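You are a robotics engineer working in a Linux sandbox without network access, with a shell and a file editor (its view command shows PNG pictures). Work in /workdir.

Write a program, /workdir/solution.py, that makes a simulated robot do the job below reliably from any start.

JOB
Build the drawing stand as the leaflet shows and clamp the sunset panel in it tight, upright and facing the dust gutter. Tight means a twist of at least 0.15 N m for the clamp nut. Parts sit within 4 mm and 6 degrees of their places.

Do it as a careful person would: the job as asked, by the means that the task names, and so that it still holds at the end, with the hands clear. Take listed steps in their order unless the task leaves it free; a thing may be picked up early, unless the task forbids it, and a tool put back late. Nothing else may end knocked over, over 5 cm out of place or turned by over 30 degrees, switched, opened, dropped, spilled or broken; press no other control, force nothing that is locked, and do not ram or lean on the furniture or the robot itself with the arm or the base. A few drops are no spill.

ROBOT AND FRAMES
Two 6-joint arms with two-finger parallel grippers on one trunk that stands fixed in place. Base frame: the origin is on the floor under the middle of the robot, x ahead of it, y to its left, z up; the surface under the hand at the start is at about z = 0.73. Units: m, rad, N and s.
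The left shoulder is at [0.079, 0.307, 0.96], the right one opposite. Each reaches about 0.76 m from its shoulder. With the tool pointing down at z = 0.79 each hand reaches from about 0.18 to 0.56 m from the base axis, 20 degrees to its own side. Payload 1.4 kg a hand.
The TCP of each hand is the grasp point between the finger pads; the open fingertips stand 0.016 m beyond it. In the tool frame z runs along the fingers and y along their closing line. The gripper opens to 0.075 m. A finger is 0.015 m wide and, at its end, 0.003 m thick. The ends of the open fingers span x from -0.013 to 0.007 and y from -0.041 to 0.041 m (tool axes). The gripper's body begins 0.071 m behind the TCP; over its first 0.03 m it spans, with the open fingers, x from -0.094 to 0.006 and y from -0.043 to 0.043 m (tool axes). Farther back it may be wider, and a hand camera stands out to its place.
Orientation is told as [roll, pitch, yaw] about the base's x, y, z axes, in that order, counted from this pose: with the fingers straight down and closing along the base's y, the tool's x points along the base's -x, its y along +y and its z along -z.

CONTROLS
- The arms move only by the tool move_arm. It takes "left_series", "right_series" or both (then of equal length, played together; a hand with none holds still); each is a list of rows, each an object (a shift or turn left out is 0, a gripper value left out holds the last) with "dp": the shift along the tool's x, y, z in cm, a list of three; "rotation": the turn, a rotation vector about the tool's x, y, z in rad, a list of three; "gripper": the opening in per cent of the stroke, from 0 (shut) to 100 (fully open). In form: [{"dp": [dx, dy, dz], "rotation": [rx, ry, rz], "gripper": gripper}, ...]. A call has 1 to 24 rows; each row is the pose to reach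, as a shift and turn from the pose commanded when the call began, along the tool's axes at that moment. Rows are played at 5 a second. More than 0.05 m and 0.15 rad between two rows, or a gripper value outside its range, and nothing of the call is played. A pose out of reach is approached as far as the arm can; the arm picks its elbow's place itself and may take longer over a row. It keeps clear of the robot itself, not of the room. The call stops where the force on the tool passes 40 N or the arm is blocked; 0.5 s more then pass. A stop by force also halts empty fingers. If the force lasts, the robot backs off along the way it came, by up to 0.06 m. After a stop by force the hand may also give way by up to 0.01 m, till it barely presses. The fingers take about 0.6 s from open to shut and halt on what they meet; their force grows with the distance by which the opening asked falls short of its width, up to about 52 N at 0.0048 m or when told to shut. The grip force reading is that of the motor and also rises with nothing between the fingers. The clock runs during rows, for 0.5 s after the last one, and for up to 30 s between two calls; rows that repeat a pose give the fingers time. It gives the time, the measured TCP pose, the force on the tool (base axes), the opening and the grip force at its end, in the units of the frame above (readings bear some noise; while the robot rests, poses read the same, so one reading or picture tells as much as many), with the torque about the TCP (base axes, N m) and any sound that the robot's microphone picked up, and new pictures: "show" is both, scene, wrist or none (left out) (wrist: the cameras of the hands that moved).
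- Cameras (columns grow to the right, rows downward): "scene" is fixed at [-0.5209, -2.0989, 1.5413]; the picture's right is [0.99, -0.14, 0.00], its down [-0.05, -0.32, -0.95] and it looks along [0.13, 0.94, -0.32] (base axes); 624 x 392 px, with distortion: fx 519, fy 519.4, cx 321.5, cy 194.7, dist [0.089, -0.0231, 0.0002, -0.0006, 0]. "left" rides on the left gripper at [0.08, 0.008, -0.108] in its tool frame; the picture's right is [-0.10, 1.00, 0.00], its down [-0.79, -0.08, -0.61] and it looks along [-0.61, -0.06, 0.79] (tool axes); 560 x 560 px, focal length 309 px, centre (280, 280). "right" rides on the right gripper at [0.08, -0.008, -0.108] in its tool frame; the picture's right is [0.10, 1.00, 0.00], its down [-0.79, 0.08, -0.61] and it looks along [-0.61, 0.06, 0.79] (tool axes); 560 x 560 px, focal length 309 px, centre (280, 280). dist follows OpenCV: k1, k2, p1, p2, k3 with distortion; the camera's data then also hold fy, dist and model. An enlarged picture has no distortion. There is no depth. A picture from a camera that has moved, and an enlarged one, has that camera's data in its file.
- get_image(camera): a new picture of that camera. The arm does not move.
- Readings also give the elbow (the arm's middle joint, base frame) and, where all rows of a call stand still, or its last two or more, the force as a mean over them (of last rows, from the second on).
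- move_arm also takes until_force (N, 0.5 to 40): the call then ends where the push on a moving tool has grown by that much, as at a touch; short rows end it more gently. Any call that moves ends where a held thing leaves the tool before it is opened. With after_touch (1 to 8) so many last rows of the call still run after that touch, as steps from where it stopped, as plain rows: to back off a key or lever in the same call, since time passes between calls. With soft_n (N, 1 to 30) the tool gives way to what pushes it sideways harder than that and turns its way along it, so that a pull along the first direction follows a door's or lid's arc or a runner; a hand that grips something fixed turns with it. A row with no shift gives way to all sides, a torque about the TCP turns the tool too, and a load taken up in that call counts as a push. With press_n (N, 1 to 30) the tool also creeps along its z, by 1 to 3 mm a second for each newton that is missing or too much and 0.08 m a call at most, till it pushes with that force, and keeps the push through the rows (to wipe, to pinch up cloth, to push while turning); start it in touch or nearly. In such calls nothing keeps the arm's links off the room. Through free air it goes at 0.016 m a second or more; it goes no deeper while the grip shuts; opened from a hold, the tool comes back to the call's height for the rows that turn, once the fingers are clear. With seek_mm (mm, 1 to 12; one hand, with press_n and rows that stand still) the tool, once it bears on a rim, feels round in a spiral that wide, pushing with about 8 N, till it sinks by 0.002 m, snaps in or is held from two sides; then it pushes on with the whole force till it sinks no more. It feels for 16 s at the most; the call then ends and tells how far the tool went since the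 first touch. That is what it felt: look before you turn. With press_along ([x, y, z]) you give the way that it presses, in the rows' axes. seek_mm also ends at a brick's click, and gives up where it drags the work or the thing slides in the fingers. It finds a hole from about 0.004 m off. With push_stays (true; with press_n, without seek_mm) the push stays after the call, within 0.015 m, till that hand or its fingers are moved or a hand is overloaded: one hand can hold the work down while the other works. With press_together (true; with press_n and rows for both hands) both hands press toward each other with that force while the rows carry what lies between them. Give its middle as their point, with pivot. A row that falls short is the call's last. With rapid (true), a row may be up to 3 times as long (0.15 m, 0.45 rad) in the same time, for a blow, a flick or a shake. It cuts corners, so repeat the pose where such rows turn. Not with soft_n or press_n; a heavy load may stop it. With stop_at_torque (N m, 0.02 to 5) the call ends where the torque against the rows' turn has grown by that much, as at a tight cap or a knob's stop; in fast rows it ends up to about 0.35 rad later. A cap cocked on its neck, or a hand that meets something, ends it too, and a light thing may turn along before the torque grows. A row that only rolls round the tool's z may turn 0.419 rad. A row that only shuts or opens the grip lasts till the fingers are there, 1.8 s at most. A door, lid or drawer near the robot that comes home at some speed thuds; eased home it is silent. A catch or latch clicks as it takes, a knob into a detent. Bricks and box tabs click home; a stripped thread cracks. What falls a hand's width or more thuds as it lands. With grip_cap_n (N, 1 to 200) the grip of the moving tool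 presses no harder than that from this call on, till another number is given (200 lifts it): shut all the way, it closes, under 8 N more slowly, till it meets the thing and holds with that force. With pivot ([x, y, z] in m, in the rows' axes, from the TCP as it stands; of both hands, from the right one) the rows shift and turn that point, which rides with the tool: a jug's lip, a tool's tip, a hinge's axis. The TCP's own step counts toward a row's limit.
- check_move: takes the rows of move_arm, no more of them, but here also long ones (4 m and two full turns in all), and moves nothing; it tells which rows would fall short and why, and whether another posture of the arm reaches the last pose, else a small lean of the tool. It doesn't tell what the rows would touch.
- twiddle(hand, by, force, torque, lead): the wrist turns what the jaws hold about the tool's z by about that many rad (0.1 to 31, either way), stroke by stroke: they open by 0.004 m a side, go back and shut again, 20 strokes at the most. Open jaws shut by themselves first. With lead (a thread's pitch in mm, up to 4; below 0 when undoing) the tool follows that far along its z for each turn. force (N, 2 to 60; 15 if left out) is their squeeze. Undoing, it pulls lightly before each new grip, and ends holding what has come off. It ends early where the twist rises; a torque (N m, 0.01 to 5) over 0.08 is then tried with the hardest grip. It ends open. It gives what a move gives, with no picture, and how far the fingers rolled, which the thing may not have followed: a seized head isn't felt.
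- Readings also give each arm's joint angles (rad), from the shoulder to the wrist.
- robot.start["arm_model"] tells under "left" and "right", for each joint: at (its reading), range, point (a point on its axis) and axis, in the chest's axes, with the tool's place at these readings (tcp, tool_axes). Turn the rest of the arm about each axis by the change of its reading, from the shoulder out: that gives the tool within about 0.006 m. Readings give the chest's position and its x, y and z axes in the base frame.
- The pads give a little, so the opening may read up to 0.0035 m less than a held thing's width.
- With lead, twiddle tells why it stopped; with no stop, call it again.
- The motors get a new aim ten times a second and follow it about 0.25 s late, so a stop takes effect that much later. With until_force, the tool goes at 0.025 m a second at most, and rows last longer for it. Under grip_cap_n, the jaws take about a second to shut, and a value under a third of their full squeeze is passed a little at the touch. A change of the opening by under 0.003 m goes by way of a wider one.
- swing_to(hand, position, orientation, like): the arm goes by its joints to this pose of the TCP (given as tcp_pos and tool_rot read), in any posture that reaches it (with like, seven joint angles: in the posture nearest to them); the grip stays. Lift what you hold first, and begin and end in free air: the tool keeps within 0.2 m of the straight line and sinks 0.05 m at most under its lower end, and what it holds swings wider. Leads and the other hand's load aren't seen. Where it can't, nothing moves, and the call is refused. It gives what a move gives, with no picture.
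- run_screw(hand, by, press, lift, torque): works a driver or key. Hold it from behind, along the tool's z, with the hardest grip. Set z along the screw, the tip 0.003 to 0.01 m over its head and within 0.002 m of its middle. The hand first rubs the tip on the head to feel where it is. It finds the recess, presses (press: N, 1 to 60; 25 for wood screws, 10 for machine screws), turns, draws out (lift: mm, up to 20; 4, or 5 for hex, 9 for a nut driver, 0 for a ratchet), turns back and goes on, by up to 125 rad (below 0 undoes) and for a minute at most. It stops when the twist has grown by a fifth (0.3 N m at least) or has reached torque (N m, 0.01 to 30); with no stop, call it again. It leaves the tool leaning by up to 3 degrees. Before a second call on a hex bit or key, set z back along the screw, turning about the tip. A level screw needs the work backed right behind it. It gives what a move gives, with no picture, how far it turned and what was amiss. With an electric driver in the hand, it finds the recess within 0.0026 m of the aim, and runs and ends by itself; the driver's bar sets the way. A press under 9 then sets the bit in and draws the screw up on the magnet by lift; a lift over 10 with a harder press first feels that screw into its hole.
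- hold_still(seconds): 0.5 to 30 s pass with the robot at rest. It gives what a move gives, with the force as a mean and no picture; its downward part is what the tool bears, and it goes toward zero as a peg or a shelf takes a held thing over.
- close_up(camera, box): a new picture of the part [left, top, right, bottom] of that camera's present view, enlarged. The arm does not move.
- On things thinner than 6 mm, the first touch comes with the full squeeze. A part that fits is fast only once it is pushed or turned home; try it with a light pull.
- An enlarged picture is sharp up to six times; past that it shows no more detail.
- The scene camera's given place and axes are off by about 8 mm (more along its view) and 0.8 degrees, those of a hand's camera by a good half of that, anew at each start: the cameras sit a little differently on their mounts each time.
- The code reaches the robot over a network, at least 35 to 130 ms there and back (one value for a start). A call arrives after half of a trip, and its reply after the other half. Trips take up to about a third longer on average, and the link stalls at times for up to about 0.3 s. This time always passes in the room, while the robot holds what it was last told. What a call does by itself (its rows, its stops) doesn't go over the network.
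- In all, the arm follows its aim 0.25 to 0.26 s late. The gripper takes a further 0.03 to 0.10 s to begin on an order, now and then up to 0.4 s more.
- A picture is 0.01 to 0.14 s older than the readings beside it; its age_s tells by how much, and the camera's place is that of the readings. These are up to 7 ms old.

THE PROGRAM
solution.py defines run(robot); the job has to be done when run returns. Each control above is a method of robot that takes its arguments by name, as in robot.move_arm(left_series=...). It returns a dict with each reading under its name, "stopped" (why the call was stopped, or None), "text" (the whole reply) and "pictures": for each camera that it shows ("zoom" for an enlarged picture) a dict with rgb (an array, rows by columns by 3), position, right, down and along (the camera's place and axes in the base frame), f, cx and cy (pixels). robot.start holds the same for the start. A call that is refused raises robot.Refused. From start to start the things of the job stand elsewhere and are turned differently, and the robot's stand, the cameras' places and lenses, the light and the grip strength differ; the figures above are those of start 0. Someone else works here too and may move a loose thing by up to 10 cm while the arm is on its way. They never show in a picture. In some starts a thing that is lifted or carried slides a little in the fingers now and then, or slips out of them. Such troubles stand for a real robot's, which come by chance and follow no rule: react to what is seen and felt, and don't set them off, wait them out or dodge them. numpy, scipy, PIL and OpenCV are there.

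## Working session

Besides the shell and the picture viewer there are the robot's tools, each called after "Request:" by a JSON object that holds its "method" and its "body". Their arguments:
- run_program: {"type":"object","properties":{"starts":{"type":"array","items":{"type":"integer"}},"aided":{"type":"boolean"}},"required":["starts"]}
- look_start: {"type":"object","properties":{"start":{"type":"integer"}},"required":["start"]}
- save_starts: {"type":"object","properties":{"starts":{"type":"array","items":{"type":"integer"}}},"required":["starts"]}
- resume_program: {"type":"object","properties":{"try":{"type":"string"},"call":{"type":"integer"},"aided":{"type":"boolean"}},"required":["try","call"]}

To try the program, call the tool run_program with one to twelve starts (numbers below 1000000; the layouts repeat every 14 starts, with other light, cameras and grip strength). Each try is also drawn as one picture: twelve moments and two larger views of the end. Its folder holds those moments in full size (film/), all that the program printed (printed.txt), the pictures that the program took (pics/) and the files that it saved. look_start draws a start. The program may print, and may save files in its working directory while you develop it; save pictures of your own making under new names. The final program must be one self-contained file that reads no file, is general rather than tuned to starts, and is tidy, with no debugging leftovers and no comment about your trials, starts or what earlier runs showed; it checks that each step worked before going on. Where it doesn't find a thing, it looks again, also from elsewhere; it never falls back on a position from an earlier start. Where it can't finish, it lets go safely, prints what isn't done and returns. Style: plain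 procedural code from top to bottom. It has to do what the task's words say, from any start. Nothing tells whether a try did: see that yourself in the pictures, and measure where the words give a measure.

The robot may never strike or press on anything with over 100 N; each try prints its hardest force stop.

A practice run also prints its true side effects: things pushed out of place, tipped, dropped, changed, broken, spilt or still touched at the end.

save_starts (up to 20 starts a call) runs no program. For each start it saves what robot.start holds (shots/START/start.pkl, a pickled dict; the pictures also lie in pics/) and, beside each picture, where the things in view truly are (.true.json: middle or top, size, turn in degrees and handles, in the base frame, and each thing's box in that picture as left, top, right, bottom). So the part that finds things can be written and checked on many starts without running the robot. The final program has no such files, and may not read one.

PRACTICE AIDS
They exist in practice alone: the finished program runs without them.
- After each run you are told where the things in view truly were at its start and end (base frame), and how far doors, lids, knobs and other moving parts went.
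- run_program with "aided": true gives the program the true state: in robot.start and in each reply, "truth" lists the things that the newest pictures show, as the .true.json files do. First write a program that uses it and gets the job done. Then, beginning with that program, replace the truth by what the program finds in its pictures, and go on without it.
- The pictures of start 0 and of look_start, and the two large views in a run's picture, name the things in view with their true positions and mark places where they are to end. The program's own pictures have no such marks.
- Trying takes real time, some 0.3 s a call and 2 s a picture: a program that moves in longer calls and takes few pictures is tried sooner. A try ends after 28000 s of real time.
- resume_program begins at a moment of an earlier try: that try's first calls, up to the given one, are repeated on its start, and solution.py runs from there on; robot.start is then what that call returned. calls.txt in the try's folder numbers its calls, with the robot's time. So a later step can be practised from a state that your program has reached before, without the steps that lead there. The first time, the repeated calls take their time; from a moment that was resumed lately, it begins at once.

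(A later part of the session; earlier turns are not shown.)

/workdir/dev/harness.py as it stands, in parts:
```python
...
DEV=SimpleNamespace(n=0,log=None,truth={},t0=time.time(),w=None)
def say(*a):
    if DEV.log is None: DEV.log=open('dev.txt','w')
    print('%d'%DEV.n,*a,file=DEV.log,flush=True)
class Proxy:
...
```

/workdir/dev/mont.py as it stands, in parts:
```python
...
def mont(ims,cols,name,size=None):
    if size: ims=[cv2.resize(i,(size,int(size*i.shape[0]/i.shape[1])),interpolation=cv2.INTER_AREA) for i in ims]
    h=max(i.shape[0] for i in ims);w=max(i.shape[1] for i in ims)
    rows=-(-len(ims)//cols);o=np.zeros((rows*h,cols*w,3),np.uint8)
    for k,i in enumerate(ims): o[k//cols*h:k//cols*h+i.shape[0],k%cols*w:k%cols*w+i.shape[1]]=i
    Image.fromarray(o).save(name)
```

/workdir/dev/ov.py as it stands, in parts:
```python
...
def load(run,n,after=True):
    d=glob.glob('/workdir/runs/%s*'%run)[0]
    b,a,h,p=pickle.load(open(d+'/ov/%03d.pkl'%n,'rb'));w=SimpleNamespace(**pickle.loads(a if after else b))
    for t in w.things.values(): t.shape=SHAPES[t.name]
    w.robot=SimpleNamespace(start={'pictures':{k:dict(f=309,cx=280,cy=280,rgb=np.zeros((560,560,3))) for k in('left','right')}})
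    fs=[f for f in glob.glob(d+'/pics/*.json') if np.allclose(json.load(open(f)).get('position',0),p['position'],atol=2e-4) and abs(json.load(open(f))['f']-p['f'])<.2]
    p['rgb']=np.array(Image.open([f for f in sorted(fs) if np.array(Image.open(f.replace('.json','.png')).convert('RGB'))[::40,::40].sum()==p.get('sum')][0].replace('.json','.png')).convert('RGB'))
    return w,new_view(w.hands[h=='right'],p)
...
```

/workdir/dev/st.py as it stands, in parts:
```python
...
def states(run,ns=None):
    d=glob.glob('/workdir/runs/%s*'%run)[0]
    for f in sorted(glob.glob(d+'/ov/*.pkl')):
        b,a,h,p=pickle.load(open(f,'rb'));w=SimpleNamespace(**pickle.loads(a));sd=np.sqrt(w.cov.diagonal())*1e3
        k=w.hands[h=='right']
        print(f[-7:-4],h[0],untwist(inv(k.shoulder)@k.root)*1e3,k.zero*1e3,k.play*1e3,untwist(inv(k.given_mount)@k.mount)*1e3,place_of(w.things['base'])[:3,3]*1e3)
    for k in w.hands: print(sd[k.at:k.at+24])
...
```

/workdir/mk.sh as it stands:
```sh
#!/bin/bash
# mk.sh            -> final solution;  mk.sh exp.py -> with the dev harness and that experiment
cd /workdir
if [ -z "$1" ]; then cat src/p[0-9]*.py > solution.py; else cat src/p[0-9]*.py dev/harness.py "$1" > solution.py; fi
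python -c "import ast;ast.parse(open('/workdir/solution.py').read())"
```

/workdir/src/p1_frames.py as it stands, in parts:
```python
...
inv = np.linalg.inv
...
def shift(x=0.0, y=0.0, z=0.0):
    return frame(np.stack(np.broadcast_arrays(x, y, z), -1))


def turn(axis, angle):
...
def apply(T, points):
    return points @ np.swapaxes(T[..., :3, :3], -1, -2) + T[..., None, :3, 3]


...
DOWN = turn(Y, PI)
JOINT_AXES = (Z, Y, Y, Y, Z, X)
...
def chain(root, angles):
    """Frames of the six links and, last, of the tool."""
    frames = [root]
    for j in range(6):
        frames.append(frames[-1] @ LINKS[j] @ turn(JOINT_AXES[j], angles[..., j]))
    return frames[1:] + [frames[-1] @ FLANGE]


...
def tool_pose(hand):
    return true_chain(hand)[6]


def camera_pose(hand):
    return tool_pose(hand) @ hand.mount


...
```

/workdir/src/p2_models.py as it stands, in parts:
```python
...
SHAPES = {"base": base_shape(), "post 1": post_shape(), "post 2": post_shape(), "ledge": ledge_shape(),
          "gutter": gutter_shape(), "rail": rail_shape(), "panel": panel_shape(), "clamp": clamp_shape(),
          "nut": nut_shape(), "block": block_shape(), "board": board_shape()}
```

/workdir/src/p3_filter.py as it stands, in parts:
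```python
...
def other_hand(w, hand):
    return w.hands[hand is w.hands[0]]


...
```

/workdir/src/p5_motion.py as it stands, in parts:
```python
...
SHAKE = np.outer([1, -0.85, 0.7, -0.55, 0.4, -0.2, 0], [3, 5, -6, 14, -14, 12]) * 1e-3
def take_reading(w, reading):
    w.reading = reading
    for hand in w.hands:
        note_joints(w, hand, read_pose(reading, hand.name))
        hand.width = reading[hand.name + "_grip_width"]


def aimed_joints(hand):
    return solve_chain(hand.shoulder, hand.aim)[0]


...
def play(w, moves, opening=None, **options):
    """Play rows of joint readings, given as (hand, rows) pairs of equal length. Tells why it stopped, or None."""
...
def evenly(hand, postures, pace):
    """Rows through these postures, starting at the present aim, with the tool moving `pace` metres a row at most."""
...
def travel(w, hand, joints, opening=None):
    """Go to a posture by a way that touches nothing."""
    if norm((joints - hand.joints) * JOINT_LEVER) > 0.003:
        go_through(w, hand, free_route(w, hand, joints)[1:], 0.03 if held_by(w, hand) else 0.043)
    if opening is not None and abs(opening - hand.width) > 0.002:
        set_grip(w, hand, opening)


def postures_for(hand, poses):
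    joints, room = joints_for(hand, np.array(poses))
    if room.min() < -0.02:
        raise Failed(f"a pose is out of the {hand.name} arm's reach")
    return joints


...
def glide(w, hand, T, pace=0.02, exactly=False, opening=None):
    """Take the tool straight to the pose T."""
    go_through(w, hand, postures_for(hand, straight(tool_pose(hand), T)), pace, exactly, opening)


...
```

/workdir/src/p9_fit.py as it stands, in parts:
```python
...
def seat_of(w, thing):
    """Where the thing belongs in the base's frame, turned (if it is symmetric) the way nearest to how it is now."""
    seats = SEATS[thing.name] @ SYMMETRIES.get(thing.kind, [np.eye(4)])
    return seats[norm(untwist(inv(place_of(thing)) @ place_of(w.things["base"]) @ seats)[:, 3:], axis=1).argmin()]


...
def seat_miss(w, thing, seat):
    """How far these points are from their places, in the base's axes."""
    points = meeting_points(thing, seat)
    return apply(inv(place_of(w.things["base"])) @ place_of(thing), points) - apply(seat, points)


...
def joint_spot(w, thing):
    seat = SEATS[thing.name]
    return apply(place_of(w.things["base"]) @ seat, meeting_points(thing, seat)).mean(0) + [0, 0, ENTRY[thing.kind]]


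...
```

```bash
cd /workdir && cat > dev/lg.py <<'E'
# lg.py RUN from to [names...]: compact log
import sys,glob,re
d=glob.glob('/workdir/runs/%s*'%sys.argv[1]);d=[x for x in d if x.endswith(sys.argv[1])] or d;a,b=int(sys.argv[2]),int(sys.argv[3]);names=sys.argv[4:]
mv='-m' in names
for l in open(d[0]+'/dev.txt'):
    m=re.match(r'(\d+) ',l)
    if m: n=int(m.group(1))
    if not a<=n<=b: continue
    if ' mv ' in l and not mv and not re.search('heard|stop|touch',l): continue
    if ' LOOK ' in l and 'all' not in names:
        p=l.split();l=' '.join(p[:4]+[x+' '+y for x,y in zip(p[4::2],p[5::2]) if x.strip('!') in names])+'\n'
    print(re.sub(r' +',' ',l).replace('[ ','[')[:260].rstrip())
E
python dev/lg.py 018_start0 44 200 post1 post2 base ledge; python dev/lg.py 018_start4 85 200 post2 base
```

```text
44 LOOK r f309 base 85,82/3/175 post1 100,66/0/28
44 CHECKPOINT base real 107s
49 LOOK r f309 post2 84,44/7/106 post1 76,73/1/73
51 LOOK r f309 post2 64,42/5/85 post1 67,60/0/70
55 LOOK r f309 post2 58,30/7/124 post1 92,89/3/65
55 in hand [-1.9 0.2 2.3 -4.7 -37.2 1.7] [0. 9. -70.3 -1643.3 1643.3 855.4] 0.2649705921102969 True
55 CHECKPOINT tookpost 1 real 133s
58 LOOK r f309 post2 88,67/1/90 ledge 84,82/3/59 post1 93,90/2/64
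61 LOOK r f309 post1 90,87/0/64 post2 86,64/0/82 ledge 92,72/1/41
62 LOOK l f412 post1 79,59/10/97 base 88,87/0/259
64 LOOK r f309 post1 92,89/1/64 post2 88,70/0/79 ledge 91,70/0/56
65 LOOK l f428 post1 79,76/1/101 base 88,86/3/247
65 miss [-0.7 -1.6 20.5 -0.6 -1.6 20.5 -0.6 -1.5 20.5 -0.7 -1.5 20.6]
68 LOOK r f309 post1 92,89/0/64 post2 88,70/0/79 ledge 86,73/0/51
69 LOOK l f426 post1 77,75/1/100 base 87,85/1/248
69 miss [0.4 -0.5 21.6 0.4 -0.5 21.5 0.4 -0.5 21.5 0.4 -0.5 21.5]
70 lowered [1.3 0.6 14.4 1.2 0.6 14.4 1.2 0.5 14.4 1.3 0.5 14.4]
71 home [0.2 2.5 0.3 0.2 2.5 0.1 0.2 2.4 0.1 0.2 2.4 0.2]
74 LOOK r f309 post2 88,67/0/85 ledge 87,72/0/65 post1 87,57/0/85
75 LOOK l f464 base 86,84/0/235 post1 67,64/6/89
75 RESULT post 1 [0.6 0.3 0.3 -3.1 2.9 0. ]
75 CHECKPOINT post 1 real 202s
79 LOOK r f309 post2 84,80/1/71
81 LOOK r f309 post2 82,79/0/68
85 LOOK r f309 post2 93,89/4/58
85 in hand [-1.7 -0.1 -0.6 -0. -69.5 -8.5] [0. 9.5 -69.5 -1583.5 1583.5 914.2] 0.17257655528083815 True
85 CHECKPOINT tookpost 2 real 235s
88 LOOK r f309 post1 64,59/0/56 post2 93,75/2/63
91 LOOK r f309 post1 77,73/6/49 post2 90,75/0/63
92 LOOK l f621 post1 85,82/11/60 base 91,90/0/132 post2 85,63/7/127
96 LOOK r f309 post1 80,76/1/51 post2 93,75/1/63
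97 LOOK l f623 post1 74,66/13/51 post2 89,73/1/129 base 94,91/0/121
97 miss [-0.6 0.4 22.5 -0.8 0.4 22.4 -0.8 0.1 22.2 -0.6 0.1 22.3]
98 lowered [-0.6 7.8 20.5 -0.9 7.8 20.1 -0.9 7.4 19.9 -0.6 7.4 20.4]
99 LOOK r f309 post1 77,71/1/36 post2 75,69/8/62
100 LOOK l f623 post1 88,66/19/51 post2 90,70/1/123 base 90,87/11/119
100 stuck [-1.5 1. 20.6 -1.6 1. 21. -1.6 0.8 20.7 -1.5 0.8 20.3]
103 LOOK r f309 post1 80,76/2/46 post2 93,75/4/61
104 LOOK l f625 post1 90,66/11/52 post2 89,73/1/129 base 91,90/8/123
104 miss [-0.1 -3. 20.6 0. -3. 20.9 0. -2.8 20.9 -0.1 -2.8 20.6]
111 LOOK r f309 post1 76,71/0/43 post2 87,56/13/62
112 LOOK l f625 post1 82,66/8/52 post2 80,54/5/128 base 92,90/2/124
112 miss [2.5 -1.5 21.7 2.5 -1.5 21.7 2.5 -1.4 22. 2.5 -1.4 21.9]
115 LOOK r f309 post1 74,68/1/39 post2 88,56/0/62
116 LOOK l f623 post1 82,66/6/52 post2 88,67/4/128 base 90,86/1/124
116 miss [0.7 -0.2 22.3 0.6 -0.2 22.3 0.6 -0.2 22.3 0.7 -0.2 22.3]
117 lowered [0.8 6.5 19.9 0.7 6.5 19.6 0.7 6.4 19.6 0.8 6.4 19.9]
118 LOOK r f309 post1 68,60/1/32 post2 83,79/1/62
119 LOOK l f632 post1 94,66/5/51 post2 87,70/1/122 base 91,89/4/119
119 stuck [0.9 0.6 19.4 0.7 0.6 19.7 0.7 0.3 19.9 0.9 0.3 19.6]
122 LOOK r f309 post1 74,68/1/39 post2 86,75/4/60
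123 LOOK l f628 post1 90,66/4/52 post2 87,75/3/128 base 90,88/0/120
123 miss [0.4 -0.8 21. 0.5 -0.8 21. 0.5 -0.7 20.9 0.4 -0.7 21. ]
124 lowered [1.1 6.9 19.5 1. 6.9 19.1 1. 6.8 19. 1.1 6.8 19.4]
125 LOOK r f309 post1 67,58/1/28 post2 75,72/1/60
126 LOOK l f634 post1 82,66/3/50 post2 89,70/0/122 base 89,87/3/119
126 stuck [1.5 0. 19.2 1.3 0. 19.5 1.3 -0.2 19.5 1.5 -0.2 19.2]
132 LOOK r f309 post1 71,65/0/39 post2 88,66/1/59
133 LOOK l f625 post1 82,66/3/52 post2 82,70/3/129 base 92,89/1/121
133 miss [-0.6 -1.2 21.6 -0.5 -1.2 21.6 -0.5 -1.1 21.5 -0.6 -1.1 21.5]
134 lowered [1.7 -0.5 14.2 1.7 -0.5 14.2 1.7 -0.6 14.2 1.7 -0.6 14.2]
135 home [1.1 2.8 0.9 1.1 2.8 0.7 1.1 2.8 0.7 1.1 2.8 0.9]
138 LOOK r f309 post1 85,80/1/54 post2 97,93/4/49
139 LOOK l f679 post1 93,66/2/47 base 92,89/2/101 post2 92,76/4/119
139 RESULT post 2 [4.6 1.9 -2.3 -9.5 22.9 4.4]
139 CHECKPOINT post 2 real 394s
143 LOOK l f309 ledge 86,77/0/143
145 LOOK l f309 ledge 84,80/0/140
149 LOOK l f309 ledge 85,83/1/107
149 in hand [-1.6 -0.2 0.2 -11. -9.1 -0.4] [0. -0. 22. 0. -0. 3141.6] 3.3356387828244127 False
151 LOOK l f309 ledge 79,58/0/105
155 LOOK l f309 ledge 91,85/1/143
159 LOOK r f309 ledge 97,93/4/165
161 LOOK r f309 ledge 91,90/1/170
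165 LOOK r f309 ledge 82,80/4/117
165 in hand [-1.9 0.1 -3.7 -4.1 1.5 2.4] [31. -0. 21.9 273.8 -0. 3129.6] 1.5551391064835784 True
165 CHECKPOINT tookledge real 464s
165 Traceback (most recent call last):
 File "solution.py", line 1410, in run
 try: experiment(robot)
 ~~~~~~~~~~^^^^^^^
 File "solution.py", line 1427, in experiment
 for n in ['post 1','post 2','ledge','gutter','rail']: do(w,n)
 ~~^^^^^
 File "solution.py", line 1423, in do
 fit_part(w,t,seat);say('RESULT',n,off(w,t));checkpoint(w,n)
 ~~~~~~~~^^^^^^^^^^
 File "solution.py", line 1329, in fit_part
 bring_over_seat(w, thing, seat)
 ~~~~~~~~~~~~~~~^^^^^^^^^^^^^^^^
 File "solution.py", line 1294, in bring_over_seat
 travel(w, hand, postures_for(hand, above_seat(w, thing, seat, entry + 0.018, front)))
 ~~~~~~^^^^^^^^^^^^^^^^^^^^^^^^^^^^^^^^^^^^^^^^^^^^^^^^^^^^^^^^^^^^^^^^^^^^^^^^^^^^^^^
 File "solution.py", line 792, in travel
 go_through(w, hand, free_route(w, hand, joints)[1:], 0.03 if held_by(w, hand) else 0.043)
 ~~~~~~~~~~^^^^^^^^^^^^^^^^^
 File "solution.py", line 725, in free_route
 raise Failed(f"the {hand.name} arm has no free way")
<run_path>.Failed: the right arm has no free way

86 LOOK r f309 post2 87,75/1/81
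87 LOOK l f438 base 87,86/0/248 post2 92,87/15/56
87 miss [-3.1 0.8 23.9 -3.1 0.7 23.5 -3.2 0.7 23.4 -3.2 0.8 23.8]
91 LOOK r f309 post2 88,78/1/84
92 LOOK l f440 base 87,86/7/249 post2 89,82/6/56
92 miss [0.6 0.1 22.7 0.6 0. 22.6 0.5 0. 22.6 0.5 0.1 22.7]
93 lowered [1.4 5.1 18.8 1.4 5.1 18.9 1.4 5.1 18.6 1.4 5.1 18.6]
94 LOOK r f309 post2 89,82/0/82
95 LOOK l f444 base 87,85/0/248 post2 87,82/2/56
95 stuck [3. -0.7 18.6 3. -0.5 18.9 3.2 -0.5 19.2 3.2 -0.7 19. ]
98 LOOK r f309 post2 86,70/1/82
99 LOOK l f438 base 87,84/3/248 post2 85,80/0/56
99 miss [-1.8 1.5 23. -1.8 1.3 22.7 -2. 1.3 22.6 -2. 1.5 22.9]
102 LOOK r f309 post2 85,82/1/85
103 LOOK l f442 base 86,84/2/248 post2 89,85/0/56
103 miss [0.9 -0.6 21.6 0.9 -0.6 21.7 0.9 -0.6 21.7 0.9 -0.6 21.7]
104 lowered [1.1 -0.4 13.6 1.1 -0.4 13.6 1.1 -0.4 13.6 1.1 -0.4 13.6]
105 home [1.4 0.3 0.1 1.4 0.4 0.3 1.5 0.4 0.2 1.5 0.3 0.1]
108 LOOK r f309 post2 91,76/1/85
109 LOOK l f481 base 83,82/0/238 post2 85,80/0/56
109 RESULT post 1 [1.3 0.3 -0.4 0.2 -1.2 0.7]
109 CHECKPOINT post 1 real 276s
113 LOOK r f309 base 84,78/8/88 post2 88,62/0/75
115 LOOK r f309 base 76,72/2/63 post2 92,89/1/65
119 LOOK r f309 base 87,81/3/101 post2 96,93/3/64
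119 in hand [-0.4 0.2 2. 18.7 -9.2 15.3] [0. 9. 70.3 -748.6 -748.6 -1438. ] 0.9957973025347885 True
119 CHECKPOINT tookpost 2 real 302s
121 LOOK r f309 post2 95,92/1/64
124 LOOK r f309 post2 93,90/0/64
125 LOOK l f632 post2 93,73/7/102 base 83,79/0/128
128 LOOK r f309 post2 90,87/0/64
129 LOOK l f644 post2 91,73/1/102 base 84,80/0/119
129 miss [3. -1.3 21. 2.8 -1.3 21. 2.9 -1.1 21.1 3. -1.1 21.1]
132 LOOK r f309 post2 95,80/4/64
133 LOOK l f637 post2 90,68/4/100 base 83,78/0/120
133 miss [0.4 -0.7 22. 0.4 -0.6 22.1 0.4 -0.7 21.8 0.4 -0.7 21.7]
134 lowered [0.4 6.4 19.6 0.4 6.4 19.3 0.4 6.3 19. 0.4 6.3 19.3]
135 LOOK r f309 post2 92,88/11/63
136 LOOK l f649 post2 93,80/3/92 base 76,71/0/117
136 stuck [2.7 -0.8 19.5 2.7 -0.8 19.9 2.7 -0.8 19.5 2.7 -0.8 19. ]
140 LOOK r f309 post2 95,80/8/62
141 LOOK l f639 post2 89,75/1/104 base 81,76/0/120
141 miss [-1.5 -0.3 22.2 -1.6 -0.3 22.1 -1.6 -0.2 22.5 -1.5 -0.2 22.6]
144 LOOK r f309 post2 93,80/13/62
145 LOOK l f634 post2 92,63/4/100 base 85,81/0/120
145 miss [1. -0.5 22.5 1. -0.5 22.6 1. -0.6 22.2 1. -0.6 22.1]
146 lowered [0.8 7.4 19.7 0.8 7.4 19.4 0.8 7.5 18.9 0.8 7.5 19.2]
147 LOOK r f309 post2 76,70/12/64
148 LOOK l f649 post2 90,75/3/93 base 76,71/0/117
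148 stuck [2.3 -0.7 19.5 2.3 -0.7 20. 2.3 -0.7 19.5 2.3 -0.7 19.1]
152 LOOK r f309 post2 88,75/8/62
153 LOOK l f641 post2 90,70/1/101 base 80,75/0/118
153 miss [0.3 -1.1 20.6 0.3 -1.1 20.6 0.3 -1.1 20.7 0.3 -1.1 20.7]
154 lowered [1.1 7.4 19.3 1. 7.4 18.9 1. 7.5 18.9 1.1 7.5 19.3]
155 LOOK r f309 post2 88,75/1/61
156 LOOK l f644 base 82,77/12/116 post2 90,75/1/93
156 stuck [0.4 -0.1 19.7 0.1 -0.1 20.1 0.1 0.4 20.2 0.4 0.4 19.8]
160 LOOK r f309 post2 86,75/0/61
161 LOOK l f637 base 78,74/0/123 post2 90,82/2/104
161 miss [0.7 -1. 21.2 0.9 -1. 21.1 0.9 -1.3 21.2 0.7 -1.3 21.3]
162 lowered [-0.6 6.9 19.2 -0.4 6.9 18.8 -0.4 6.7 18.9 -0.6 6.7 19.3]
163 LOOK r f309 post2 86,75/1/59
164 LOOK l f641 base 76,73/1/115 post2 82,72/14/99
164 stuck [-3. 1.3 20.6 -3.1 1.3 20.9 -3.1 1.4 20.9 -3. 1.4 20.5]
169 LOOK r f309 post2 88,81/0/59
170 LOOK l f646 post2 90,75/1/97 base 80,75/0/120
170 miss [3.5 -3.5 19.5 3.6 -3.5 19.6 3.6 -3.7 19.5 3.5 -3.7 19.4]
172 LOOK r f309 post2 83,75/1/59
173 LOOK l f634 base 79,75/0/124 post2 87,63/1/102
173 miss [-0.8 -0.6 22.2 -0.8 -0.6 22.2 -0.8 -0.6 22.4 -0.8 -0.6 22.5]
174 lowered [-1.4 5.8 19.5 -1.6 5.8 19.1 -1.6 6. 19.4 -1.4 6. 19.7]
175 LOOK r f309 post2 96,93/1/58
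176 LOOK l f639 base 75,72/13/121 post2 82,39/7/100
176 stuck [-2.2 -0.5 22.3 -2.4 -0.5 22.7 -2.4 -0.2 22.8 -2.2 -0.2 22.4]
184 LOOK r f309 post2 87,80/1/58
185 LOOK l f641 post2 92,80/1/96 base 78,75/0/118
185 miss [0.8 -2.9 19.2 0.8 -2.9 19.3 0.8 -3.1 19.5 0.8 -3.1 19.4]
192 LOOK r f309 post2 75,46/3/57
193 LOOK l f637 post2 94,86/1/101 base 83,79/0/118
193 miss [-1.2 0.6 22.1 -1.3 0.6 21.9 -1.3 0.7 22.2 -1.2 0.7 22.4]
194 lowered [-1.7 6.7 19.9 -1.9 6.7 19.4 -1.9 6.9 19.7 -1.7 6.9 20.2]
195 LOOK r f309 post2 94,86/2/71
196 LOOK l f639 post2 94,75/2/93 base 81,76/12/115
196 stuck [0.7 -0.4 19.5 0.5 -0.4 19.8 0.5 -0.1 19.9 0.7 -0.1 19.6]
197 Traceback (most recent call last):
 File "solution.py", line 1410, in run
 try: experiment(robot)
 ~~~~~~~~~~^^^^^^^
 File "solution.py", line 1427, in experiment
 for n in ['post 1','post 2','ledge','gutter','rail']: do(w,n)
 ~~^^^^^
 File "solution.py", line 1423, in do
 fit_part(w,t,seat);say('RESULT',n,off(w,t));checkpoint(w,n)
 ~~~~~~~~^^^^^^^^^^
 File "solution.py", line 1330, in fit_part
 enter_seat(w, thing, seat)
 ~~~~~~~~~~^^^^^^^^^^^^^^^^
 File "solution.py", line 1324, in enter_seat
 raise Failed(f"the {thing.name} does not enter its seat")
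<run_path>.Failed: the post 2 does not enter its seat
```

```bash
cd /workdir && cat >> dev/harness.py <<'E'
def restore_ov(robot,run,n):
    _,start,_=pickle.load(open(sorted(__import__('glob').glob('../%s/ck_*.pkl'%run))[0],'rb'));DEV.n=n
    w=SimpleNamespace(**pickle.loads(pickle.load(open('../%s/ov/%03d.pkl'%(run,n),'rb'))[1]));w.reading=robot.start;w.robot=Proxy(robot);w.robot.start=start
    for t in w.things.values(): t.shape=SHAPES[t.name]
    return w
def torques(w,hand):
    F=chain(hand.shoulder,hand.joints);p=F[6][:3,3];f=np.array(w.reading[hand.name+'_force']);m=np.array(w.reading[hand.name+'_moment'])
    return np.array([T[:3,a]@(m+np.cross(p-T[:3,3],f)) for T,a in zip(F,JOINT_AXES)])
E
cat > dev/e2.py <<'E'
def experiment(robot):
    w=restore_ov(robot,'018_start4',156);t=w.things['post 2'];hand=t.carrier;o=other_hand(w,hand)
    np.set_printoptions(precision=2)
    def rep(tag): say(tag,'dq',(hand.joints-aimed_joints(hand))*1e3,'tau',torques(w,hand),'miss',seat_miss(w,t,seat_of(w,t)).mean(0)*1e3)
    def zoom():
        lens=w.robot.start['pictures'][o.name];s=apply(inv(camera_pose(o)),joint_spot(w,t)[None])[0];u,v=(lens['f']*s[:2]/s[2]+280).astype(int).tolist()
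        w.robot.close_up(camera=o.name,box=[u-40,v-40,u+40,v+40])
    zoom()
    q=aimed_joints(hand)
    play(w,[(hand,[q,q,q])]);rep('still')
    for amp in (1,2,3):
        play(w,[(hand,list(q+amp*np.repeat(SHAKE,2,0))+[q,q])]);rep('shake%d'%amp)
    zoom()
    glide(w,hand,shift(z=.04)@tool_pose(hand),.006)
    q=aimed_joints(hand)
    for j in range(6):
        for s in(1,-1):
            d=np.eye(6)[j]*s*.04
            play(w,[(hand,[q+d/2,q+d,q+d,q+d/2,q+d/4,q,q,q,q])]);rep('j%d %d'%(j,s))
E
./mk.sh dev/e2.py
```

```text
(no output)
```

Request:
{"method": "resume_program", "body": {"try": "018_start4", "call": 156}}

```text
start 4: the program ran to its end; ended at 286 s after 19 calls; force stops 0; side effects: te post1 is still touched; picture: runs/019_start4/film.png
truly, at the start (base frame, m): stand base middle [0.354, 0.014, 0.76], turned -39.0 degrees; stand post middle [0.417, -0.238, 0.748], turned -178.0 degrees; stand post middle [0.473, -0.236, 0.748], turned -178.0 degrees; head rail middle [0.645, -0.397, 0.759], turned -38.0 degrees; grooved ledge middle [0.352, 0.265, 0.75], turned -50.0 degrees; dust gutter middle [0.474, 0.275, 0.749], turned -88.0 degrees; sunset panel middle [0.607, -0.18, 0.829], turned -88.0 degrees; panel clamp middle [0.552, 0.324, 0.75], turned 161.0 degrees; clamp nut middle [0.621, -0.024, 0.746], turned -118.0 degrees; slotted block middle [0.605, -0.18, 0.753], turned -88.0 degrees; drawing board middle [0.621, 0.021, 0.734], turned -88.0 degrees; drawing stand leaflet middle [0.75, 0.146, 0.872], turned -88.0 degrees
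truly, at the end (base frame, m): stand base middle [0.312, -0.101, 0.752], turned -88.0 degrees; stand post middle [0.35, -0.029, 0.835], turned -87.0 degrees; stand post middle [0.358, -0.166, 0.894], turned 92.0 degrees; head rail middle [0.645, -0.397, 0.759], turned -38.0 degrees; grooved ledge middle [0.352, 0.265, 0.75], turned -50.0 degrees; dust gutter middle [0.474, 0.275, 0.749], turned -88.0 degrees; sunset panel middle [0.607, -0.18, 0.829], turned -88.0 degrees; panel clamp middle [0.552, 0.324, 0.75], turned 161.0 degrees; clamp nut middle [0.621, -0.024, 0.746], turned -118.0 degrees; drawing board middle [0.621, 0.021, 0.734], turned -88.0 degrees; slotted block middle [0.605, -0.18, 0.753], turned -88.0 degrees; drawing stand leaflet middle [0.75, 0.146, 0.872], turned -88.0 degrees; jumbo pastel middle [0.4, 0.03, 0.43], turned -94.0 degrees; jumbo pastel middle [0.4, -0.052, 0.43], turned -93.0 degrees; jumbo pastel middle [0.4, 0.112, 0.43], turned -90.0 degrees
```

```bash
cd /workdir && python dev/lg.py 019 0 999; ls runs/019*/pics | tail -5
```

```text
158 still dq [-1.2 -5.99 -3.93 -15.08 -14.04 -10.97] tau [0.04 -1.43 -1.46 -0.38 -0.23 -0.12] miss [0.3 0.48 20.37]
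159 shake1 dq [-1.22 -2.35 -2.74 -25.83 -14.56 -9.64] tau [-0.29 0.01 0.34 0.15 -0.22 -0.06] miss [-1.07 2.24 20.62]
160 shake2 dq [-4.94 -3.99 1.07 -33.33 -9.47 -14.02] tau [0.18 -0.08 -0.04 -0.03 0.01 -0.04] miss [-0.91 3. 20.63]
161 shake3 dq [-6.75 -5.67 -0.41 -27.18 -8.6 -7.68] tau [-0.09 0.05 -0.12 -0.12 -0.04 -0.02] miss [-1.21 2.28 20.55]
164 j0 1 dq [-0.18 -1.39 1.75 -1.75 3.23 0.28] tau [-0.14 0.39 0.73 0.36 -0.02 -0. ] miss [-2.05 1.17 60.15]
165 j0 -1 dq [-0.35 -1.89 2.55 -3.63 1.39 -2.52] tau [-0.33 0.43 0.8 0.38 -0.13 -0.1 ] miss [-1.24 1.64 60.35]
166 j1 1 dq [-5.56 -1. 1.09 -1.59 3.98 -2.32] tau [0.05 0.37 0.38 0.1 0.07 0.05] miss [-0.19 1.84 60.21]
167 j1 -1 dq [-4.93 -6.17 3.89 -2.78 6.53 0. ] tau [-0.25 0.29 0.52 0.26 -0.11 -0.07] miss [-1.48 1.59 60.69]
168 j2 1 dq [-6.75 -0.29 1.84 -1.66 6.66 -1.66] tau [0.36 0.25 0.36 0.14 0.22 0.07] miss [-0.38 1.38 59.54]
169 j2 -1 dq [-1.03 -1.78 0.52 -3.04 1.34 -0.68] tau [-0.13 -0.31 -0.47 -0.19 -0.11 -0.04] miss [-1.73 2.12 60.97]
170 j3 1 dq [-6.39 -1.52 0.59 5.92 9.24 -1.28] tau [0.34 -0.03 -0.52 -0.32 0.22 0.08] miss [-0.22 -0.37 58.95]
171 j3 -1 dq [-4.16 -6.68 5.54 -13.37 9.09 -1.62] tau [0.23 0.16 -0.06 -0.08 0.17 0.03] miss [-3.63 3.48 61.84]
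172 j4 1 dq [-4.09 -1.37 0.67 -3.87 11.83 -0.66] tau [0.02 0.31 0.46 0.19 0.06 0.01] miss [-3.39 1.6 60.44]
173 j4 -1 dq [-6.92 1.05 -1.22 -1.29 3.65 -1.04] tau [-0.08 0.14 0.53 0.3 -0.06 -0.01] miss [-0.28 2.28 60.35]
174 j5 1 dq [-5.95 0.09 1.59 -2.22 6.51 5.17] tau [0.29 -0.01 -0.18 -0.12 0.17 0.08] miss [-2.05 1.35 59.52]
175 j5 -1 dq [-2.36 0.54 1.85 -2.68 1.46 -7.82] tau [0.52 0.6 0.62 0.23 0.32 0.04] miss [0.5 1.33 59.51]
186_zoom.png
187_zoom.json
187_zoom.png
193_zoom.json
193_zoom.png
```

```bash
cd /workdir && cat > dev/pm.py <<'E'
# pm.py cols size files...
import sys;from mont import *
mont([np.array(Image.open(f).convert('RGB')) for f in sys.argv[3:]],int(sys.argv[1]),'/workdir/tmp/a.png',int(sys.argv[2]))
E
cd dev; python pm.py 2 560 ../runs/019*/pics/187_zoom.png ../runs/019*/pics/193_zoom.png
```

```text
(no output)
```

View /workdir/tmp/a.png

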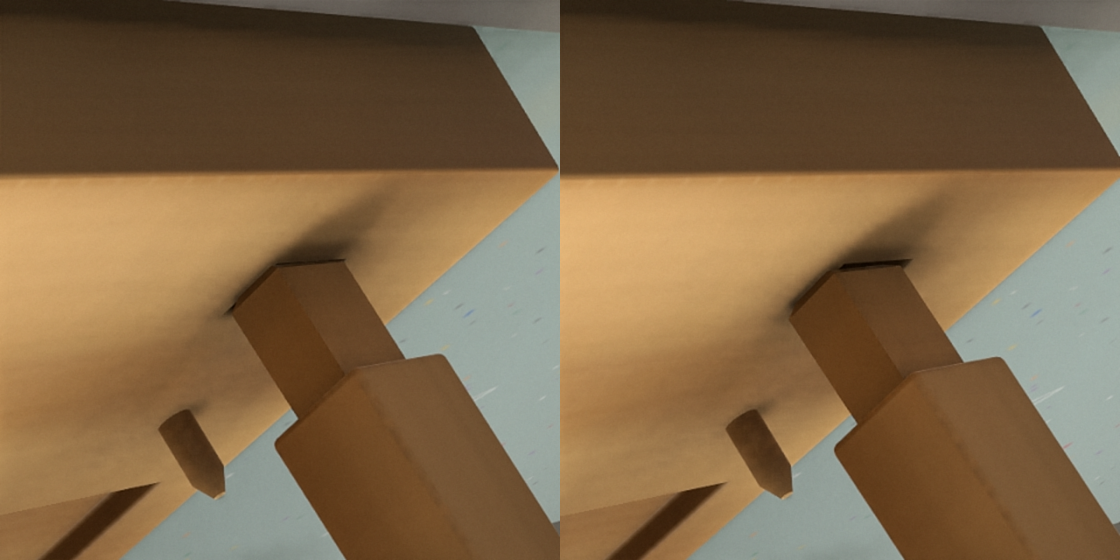

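```bash
cd /workdir && cat > dev/e2.py <<'E'
def experiment(robot):
    w=restore_ov(robot,'018_start4',156);t=w.things['post 2'];hand=other_hand(w,t.carrier)
    np.set_printoptions(precision=2);D=[];Tq=[]
    def rep(tag):
        take_reading(w,w.robot.hold_still(seconds=2));D.append((hand.joints-aimed_joints(hand)));Tq.append(torques(w,hand))
        say(tag,'dq',D[-1]*1e3,'tau',Tq[-1],'F',w.reading['left_force'])
    for yaw,tilt in((0,.6),(-1.0,.6)):
        T=shift(.36,.1,.77)@turn(Z,yaw)@turn(Y,-tilt)@DOWN
        travel(w,hand,postures_for(hand,shift(z=.03)@T),0);glide(w,hand,T,.008,True);rep('free')
        for d in([0,0,-.04],[0,0,-.05],[.008,0,-.05],[-.008,0,-.05],[0,.012,-.05],[0,-.012,-.05]):
            q=postures_for(hand,shift(*d)@T);play(w,[(hand,evenly(hand,[q],.006)+list(q+SHAKE))]);rep(str(d))
        play(w,[(hand,evenly(hand,[postures_for(hand,T)],.01))])
    D=np.array(D);Tq=np.array(Tq)
    for j in range(6): say(j,np.polyfit(D[:,j],Tq[:,j],1),np.corrcoef(D[:,j],Tq[:,j])[0,1])
E
./mk.sh dev/e2.py
```

```text
(no output)
```

Request:
{"method": "resume_program", "body": {"try": "018_start4", "call": 156}}

```text
start 4: the program ran to its end; ended at 309 s after 33 calls; force stops 12, the hardest at 56 N; side effects: te post1 is still touched; picture: runs/020_start4/film.png
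truly, at the start (base frame, m): stand base middle [0.354, 0.014, 0.76], turned -39.0 degrees; stand post middle [0.417, -0.238, 0.748], turned -178.0 degrees; stand post middle [0.473, -0.236, 0.748], turned -178.0 degrees; head rail middle [0.645, -0.397, 0.759], turned -38.0 degrees; grooved ledge middle [0.352, 0.265, 0.75], turned -50.0 degrees; dust gutter middle [0.474, 0.275, 0.749], turned -88.0 degrees; sunset panel middle [0.607, -0.18, 0.829], turned -88.0 degrees; panel clamp middle [0.552, 0.324, 0.75], turned 161.0 degrees; clamp nut middle [0.621, -0.024, 0.746], turned -118.0 degrees; slotted block middle [0.605, -0.18, 0.753], turned -88.0 degrees; drawing board middle [0.621, 0.021, 0.734], turned -88.0 degrees; drawing stand leaflet middle [0.75, 0.146, 0.872], turned -88.0 degrees
truly, at the end (base frame, m): stand base middle [0.312, -0.101, 0.752], turned -88.0 degrees; stand post middle [0.35, -0.029, 0.835], turned -87.0 degrees; stand post middle [0.358, -0.167, 0.855], turned 92.0 degrees; head rail middle [0.645, -0.397, 0.759], turned -38.0 degrees; grooved ledge middle [0.352, 0.265, 0.75], turned -50.0 degrees; dust gutter middle [0.474, 0.275, 0.749], turned -88.0 degrees; sunset panel middle [0.608, -0.18, 0.829], turned -88.0 degrees; panel clamp middle [0.553, 0.324, 0.75], turned 161.0 degrees; clamp nut middle [0.621, -0.024, 0.746], turned -118.0 degrees; drawing board middle [0.622, 0.021, 0.734], turned -88.0 degrees; slotted block middle [0.605, -0.18, 0.753], turned -88.0 degrees; jumbo pastel middle [0.4, 0.112, 0.43], turned -90.0 degrees; jumbo pastel middle [0.4, 0.03, 0.43], turned -94.0 degrees; short moulding middle [0.345, 0.19, 0.428], turned 0.0 degrees; short moulding middle [0.345, 0.245, 0.428], turned 0.0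 degrees; jumbo pastel middle [0.4, -0.052, 0.43], turned -93.0 degrees
```

```bash
cd /workdir && python dev/lg.py 020 0 999
```

```text
160 free dq [0.27 -1.26 1.13 -0.5 -1.08 1.05] tau [-0.14 0.01 -0.09 -0.05 -0.05 0.03] F [0.1, -0.4, -0.2]
161 mv l14 p[357.3 94.1 750.7] F[-6.5 1.5 12.5] M[0.06, -0.1, 0.0] w0.0 g0 stopped in row 7 (left hand): the force on the tool passed its limit at 46 N (the readings are from after the stop); the commanded pose is now the measured one stops so far: 1, the hard
162 mv {'seconds': 2} stops so far: 1, the hardest at 46 N
162 [0, 0, -0.04] dq [-0.24 0.15 -0.32 0.25 0.12 -0.23] tau [-0.85 -2.78 0.12 0.32 0.09 0.03] F [-6.7, 1.6, 11.8]
163 mv l12 p[357.2 94.3 750.6] F[-4.6 1. 10.6] M[0.05, -0.03, 0.0] w0.0 g0 stopped in row 3 (left hand): the force on the tool passed its limit at 47 N (the readings are from after the stop); the commanded pose is now the measured one stops so far: 2, the hard
164 mv {'seconds': 2} stops so far: 2, the hardest at 47 N
164 [0, 0, -0.05] dq [-0.03 0.32 -0.63 0.32 0.01 -0.03] tau [-1.03 -3.08 -0.52 0. 0.03 0.05] F [-5.7, 0.5, 11.8]
165 mv l12 p[357.3 94.3 750.6] F[-3.9 0.4 9.5] M[0.0, -0.02, -0.01] w0.0 g0 stopped in row 3 (left hand): the force on the tool passed its limit at 51 N (the readings are from after the stop); the commanded pose is now the measured one stops so far: 3, the har
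166 mv {'seconds': 2} stops so far: 3, the hardest at 51 N
166 [0.008, 0, -0.05] dq [-0.54 0.73 -0.93 1.14 1.24 -2.41] tau [-1.07 -3.32 -1.25 -0.36 -0.01 -0.01] F [-4.2, -0.7, 11.4]
167 mv l12 p[357.1 94.2 750.4] F[-5.2 0. 9.9] M[0.08, -0.09, 0.0] w0.0 g0 stopped in row 3 (left hand): the force on the tool passed its limit at 47 N (the readings are from after the stop); the commanded pose is now the measured one stops so far: 4, the harde
168 mv {'seconds': 2} stops so far: 4, the hardest at 51 N
168 [-0.008, 0, -0.05] dq [0.26 -0.41 1.88 -3.68 -1.26 1.07] tau [-1.42 -3.17 -1.11 -0.32 -0.1 -0.02] F [-5.0, -1.3, 11.0]
169 mv l13 p[357.1 94.4 750.3] F[-6.3 1.7 11.7] M[0.03, -0.08, 0.0] w0.0 g0 stopped in row 3 (left hand): the force on the tool passed its limit at 52 N (the readings are from after the stop); the commanded pose is now the measured one stops so far: 5, the har
170 mv {'seconds': 2} stops so far: 5, the hardest at 52 N
170 [0, 0.012, -0.05] dq [-0.09 0.75 -0.94 0.99 1.03 -1.99] tau [-1. -3.28 -0.36 0.09 0.11 0.01] F [-6.5, 1.0, 12.9]
171 mv l13 p[357. 94.3 750.1] F[-4.9 -0.8 11. ] M[0.03, -0.07, 0.01] w0.0 g0 stopped in row 3 (left hand): the force on the tool passed its limit at 46 N (the readings are from after the stop); the commanded pose is now the measured one stops so far: 6, the ha
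172 mv {'seconds': 2} stops so far: 6, the hardest at 52 N
172 [0, -0.012, -0.05] dq [0.5 -0.01 0.06 -0.63 -0.96 -0.94] tau [-1.47 -3.1 -0.57 -0.01 -0.03 0.04] F [-6.4, -0.5, 11.8]
173 mv l3 p[358. 93.5 768.4] F[0.3 0.3 -1.5] M[0.01, -0.05, -0.02] w0.0 g0 stops so far: 6, the hardest at 52 N
174 mv l9 p[360.2 93.7 800.3] F[1.1 -1.6 -2. ] M[-0.03, -0.04, 0.02] w0.0 g0 stops so far: 6, the hardest at 52 N
175 mv l12 p[359.1 93.7 771.4] F[0.1 0.2 -0.3] M[0.04, 0.04, 0.02] w0.0 g0 stops so far: 6, the hardest at 52 N
176 mv {'seconds': 2} stops so far: 6, the hardest at 52 N
176 free dq [-0.16 0.16 0.45 -0.65 0.09 -0.14] tau [-0.05 -0.15 -0.17 -0.06 -0.03 -0.03] F [0.1, -0.3, 0.4]
177 mv l14 p[358.7 92.3 750.4] F[-3.2 3.8 11.1] M[0.07, 0.06, 0.01] w0.0 g0 stopped in row 7 (left hand): the force on the tool passed its limit at 47 N (the readings are from after the stop); the commanded pose is now the measured one stops so far: 7, the har
178 mv {'seconds': 2} stops so far: 7, the hardest at 52 N
178 [0, 0, -0.04] dq [0.54 0.3 -0.84 1.18 -1.41 2.21] tau [0.33 -2.73 -0.45 -0.05 -0.13 -0.03] F [-2.8, 3.2, 10.8]
179 mv l12 p[358.6 92.4 750.2] F[-2.7 4.8 13.6] M[0.14, 0.08, 0.01] w0.0 g0 stopped in row 3 (left hand): the force on the tool passed its limit at 48 N (the readings are from after the stop); the commanded pose is now the measured one stops so far: 8, the har
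180 mv {'seconds': 2} stops so far: 8, the hardest at 52 N
180 [0, 0, -0.05] dq [-0.79 -0.13 0.62 -1.55 2.27 -0.94] tau [0.6 -3.51 -0.59 -0.11 -0.11 -0.07] F [-3.5, 4.4, 13.7]
181 mv l12 p[358.8 92.4 750.3] F[-2.8 2.9 10.6] M[0.09, 0.08, -0.07] w0.0 g0 stopped in row 3 (left hand): the force on the tool passed its limit at 51 N (the readings are from after the stop); the commanded pose is now the measured one stops so far: 9, the ha
182 mv {'seconds': 2} stops so far: 9, the hardest at 52 N
182 [0.008, 0, -0.05] dq [0.55 -0.16 2.34 -4.91 0.9 -1.96] tau [0.49 -2.74 -0.16 0.1 -0.08 -0.11] F [-3.5, 3.9, 11.4]
183 mv l12 p[358.7 92.3 750.4] F[-3.3 2.6 9.3] M[0.06, 0.05, 0.04] w0.0 g0 stopped in row 3 (left hand): the force on the tool passed its limit at 52 N (the readings are from after the stop); the commanded pose is now the measured one stops so far: 10, the har
184 mv {'seconds': 2} stops so far: 10, the hardest at 52 N
184 [-0.008, 0, -0.05] dq [-0.72 -0.18 0.89 -2.26 3.34 -2.63] tau [0.27 -2.74 -0.15 0.07 -0.14 -0.07] F [-3.9, 3.5, 11.3]
185 mv l12 p[358.6 92.7 750.2] F[-3.6 5.7 11.5] M[0.06, 0.08, -0.02] w0.0 g0 stopped in row 3 (left hand): the force on the tool passed its limit at 48 N (the readings are from after the stop); the commanded pose is now the measured one stops so far: 11, the h
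186 mv {'seconds': 2} stops so far: 11, the hardest at 52 N
186 [0, 0.012, -0.05] dq [-0.32 0.42 0.14 -1.07 1.09 -0.41] tau [0.54 -2.89 0.3 0.26 -0.15 -0.12] F [-5.0, 5.1, 12.8]
187 mv l12 p[358.6 92.4 750.5] F[-1.1 2.1 9.7] M[0.08, 0.04, 0.03] w0.0 g0 stopped in row 3 (left hand): the force on the tool passed its limit at 56 N (the readings are from after the stop); the commanded pose is now the measured one stops so far: 12, the har
188 mv {'seconds': 2} stops so far: 12, the hardest at 56 N
188 [0, -0.012, -0.05] dq [0.45 0.48 -0.19 -0.17 -0.25 0.39] tau [0.47 -2.74 -0.37 -0.04 -0.06 -0.03] F [-2.9, 3.6, 11.0]
189 mv l3 p[358.1 92.6 771.5] F[0.4 0.4 -1.4] M[-0.05, -0.02, 0.01] w0.0 g0 stops so far: 12, the hardest at 56 N
189 0 [-173.97 -0.31] -0.10271479251036576
189 1 [-1131.66 -2.49] -0.5357163646841158
189 2 [37.89 -0.39] 0.09150806713032791
189 3 [0.86 -0.01] 0.008226677592185979
189 4 [-7.86 -0.04] -0.13366025678645468
189 5 [9.53 -0.02] 0.2541116027968942
```

```bash
cd /workdir && python - <<'E'
s=open('dev/e2.py').read()
s=s.replace("for d in([0,0,-.04],[0,0,-.05],[.008,0,-.05],[-.008,0,-.05],[0,.012,-.05],[0,-.012,-.05]):","for d in([0,0,-.021],[0,0,-.023],[0,0,-.025],[.004,0,-.025],[-.004,0,-.025],[0,.006,-.025],[0,-.006,-.025]):").replace("shift(.36,.1,.77)","shift(.35,.1,.77)")
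open('dev/e2.py','w').write(s)
E
./mk.sh dev/e2.py
```

```text
(no output)
```

Request:
{"method": "resume_program", "body": {"try": "018_start4", "call": 156}}

```text
start 4: the program ran to its end; ended at 334 s after 37 calls; force stops 0; side effects: te post1 is still touched; picture: runs/021_start4/film.png
truly, at the start (base frame, m): stand base middle [0.354, 0.014, 0.76], turned -39.0 degrees; stand post middle [0.417, -0.238, 0.748], turned -178.0 degrees; stand post middle [0.473, -0.236, 0.748], turned -178.0 degrees; head rail middle [0.645, -0.397, 0.759], turned -38.0 degrees; grooved ledge middle [0.352, 0.265, 0.75], turned -50.0 degrees; dust gutter middle [0.474, 0.275, 0.749], turned -88.0 degrees; sunset panel middle [0.607, -0.18, 0.829], turned -88.0 degrees; panel clamp middle [0.552, 0.324, 0.75], turned 161.0 degrees; clamp nut middle [0.621, -0.024, 0.746], turned -118.0 degrees; slotted block middle [0.605, -0.18, 0.753], turned -88.0 degrees; drawing board middle [0.621, 0.021, 0.734], turned -88.0 degrees; drawing stand leaflet middle [0.75, 0.146, 0.872], turned -88.0 degrees
truly, at the end (base frame, m): stand base middle [0.312, -0.101, 0.752], turned -88.0 degrees; stand post middle [0.35, -0.029, 0.835], turned -87.0 degrees; stand post middle [0.359, -0.164, 0.855], turned 92.0 degrees; head rail middle [0.645, -0.397, 0.759], turned -38.0 degrees; grooved ledge middle [0.352, 0.265, 0.75], turned -50.0 degrees; dust gutter middle [0.474, 0.275, 0.749], turned -88.0 degrees; sunset panel middle [0.607, -0.18, 0.829], turned -88.0 degrees; panel clamp middle [0.552, 0.324, 0.75], turned 161.0 degrees; clamp nut middle [0.621, -0.024, 0.746], turned -118.0 degrees; drawing board middle [0.621, 0.021, 0.734], turned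 -88.0 degrees; slotted block middle [0.605, -0.18, 0.753], turned -88.0 degrees; jumbo pastel middle [0.4, 0.112, 0.43], turned -90.0 degrees; jumbo pastel middle [0.4, 0.03, 0.43], turned -94.0 degrees; short moulding middle [0.345, 0.19, 0.428], turned 0.0 degrees; short moulding middle [0.345, 0.245, 0.428], turned 0.0 degrees; jumbo pastel middle [0.4, -0.052, 0.43], turned -93.0 degrees
```

```bash
cd /workdir && python dev/lg.py 021 0 999 | grep -v ' mv '
```

```text
160 free dq [-0.04 -0.85 0.18 2.11 0.46 -0.48] tau [0.02 -0. -0.19 -0.1 0.02 0.02] F [0.6, -0.3, -0.3]
162 [0, 0, -0.021] dq [1.16 -0.62 1.92 -3.1 -0.87 0.28] tau [0.06 0.15 0.05 -0. 0.01 0. ] F [0.2, 0.1, -0.6]
164 [0, 0, -0.023] dq [-1.25 -0.55 -0.23 0.36 0.96 -0.53] tau [-0.14 -0.41 -0.25 -0.09 -0.02 -0.02] F [-0.3, -0.3, 1.3]
166 [0, 0, -0.025] dq [-0.73 -4.95 3.26 -2.4 8.14 3.86] tau [-0.7 -2.09 0.35 0.37 0.08 0.09] F [-5.7, 1.6, 9.7]
168 [0.004, 0, -0.025] dq [-2.62 -8.46 -2.12 23.83 0.65 5.3 ] tau [-1.6 -4.05 -1.06 -0.13 -0.21 -0. ] F [-6.8, -0.7, 15.4]
170 [-0.004, 0, -0.025] dq [-3.34 -0.89 0.53 -13.94 14.99 -1.16] tau [0.13 -1.38 -0.88 -0.36 0.22 0.02] F [0.3, 0.2, 4.2]
172 [0, 0.006, -0.025] dq [-2.65 -3.72 -4.3 -0.26 -10.49 -3.32] tau [-0.85 -1.46 0.05 0.12 -0.23 -0.05] F [-4.2, 0.0, 6.3]
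174 [0, -0.006, -0.025] dq [0.23 -7.08 1.9 16.13 23.14 13.79] tau [-0.02 -2.48 -0.46 0.05 0.34 0.12] F [-2.8, 2.0, 9.9]
178 free dq [-0.2 -0.31 -0.7 -0.43 1.08 -1.33] tau [-0.24 0.38 0.48 0.22 -0.09 -0.01] F [-0.9, -0.1, -0.8]
180 [0, 0, -0.021] dq [2.4 1.66 0.53 -1.51 -2.02 1.76] tau [0.14 0.01 0.04 0.01 0.07 0.02] F [0.1, 0.4, 0.0]
182 [0, 0, -0.023] dq [-1.41 -0.63 -2.62 8.19 1.38 -1.62] tau [0.05 -1.14 -0.04 0.04 -0.07 -0.02] F [-1.7, 1.4, 4.9]
184 [0, 0, -0.025] dq [1.17 -7.14 0.37 9.13 -5.51 -1.94] tau [0.67 -3.68 -0.84 -0.25 -0.02 -0.03] F [-2.9, 4.4, 14.5]
186 [0.004, 0, -0.025] dq [2.34 -9.18 1.84 19.9 -15.2 -7.87] tau [0.18 -3.1 0.62 0.47 -0.29 -0.17] F [-6.6, 5.2, 14.7]
188 [-0.004, 0, -0.025] dq [1.49 -3.15 0.07 -8.27 1.71 4.14] tau [0.56 -1.55 -0.31 -0.13 0.17 0.04] F [-1.0, 2.6, 6.1]
190 [0, 0.006, -0.025] dq [0.26 -2.94 -0.61 -5.5 -13.2 -3.37] tau [-0.41 -1.15 -0.47 -0.19 -0.3 -0.1 ] F [-1.3, -0.6, 4.1]
192 [0, -0.006, -0.025] dq [5.17 -11.77 -2.01 34.74 13.76 6.13] tau [1.47 -5.36 0.13 0.38 0.24 0. ] F [-7.0, 10.2, 23.6]
193 0 [232.1 -0.07] 0.7449559653573152
193 1 [403.69 -0.18] 0.9465448084149098
193 2 [39.79 -0.17] 0.15949137833080654
193 3 [8.77 -0.02] 0.48025010940275276
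193 4 [16.73 -0.02] 0.8902710017839944
193 5 [11.39 -0.01] 0.8360102121308856
```

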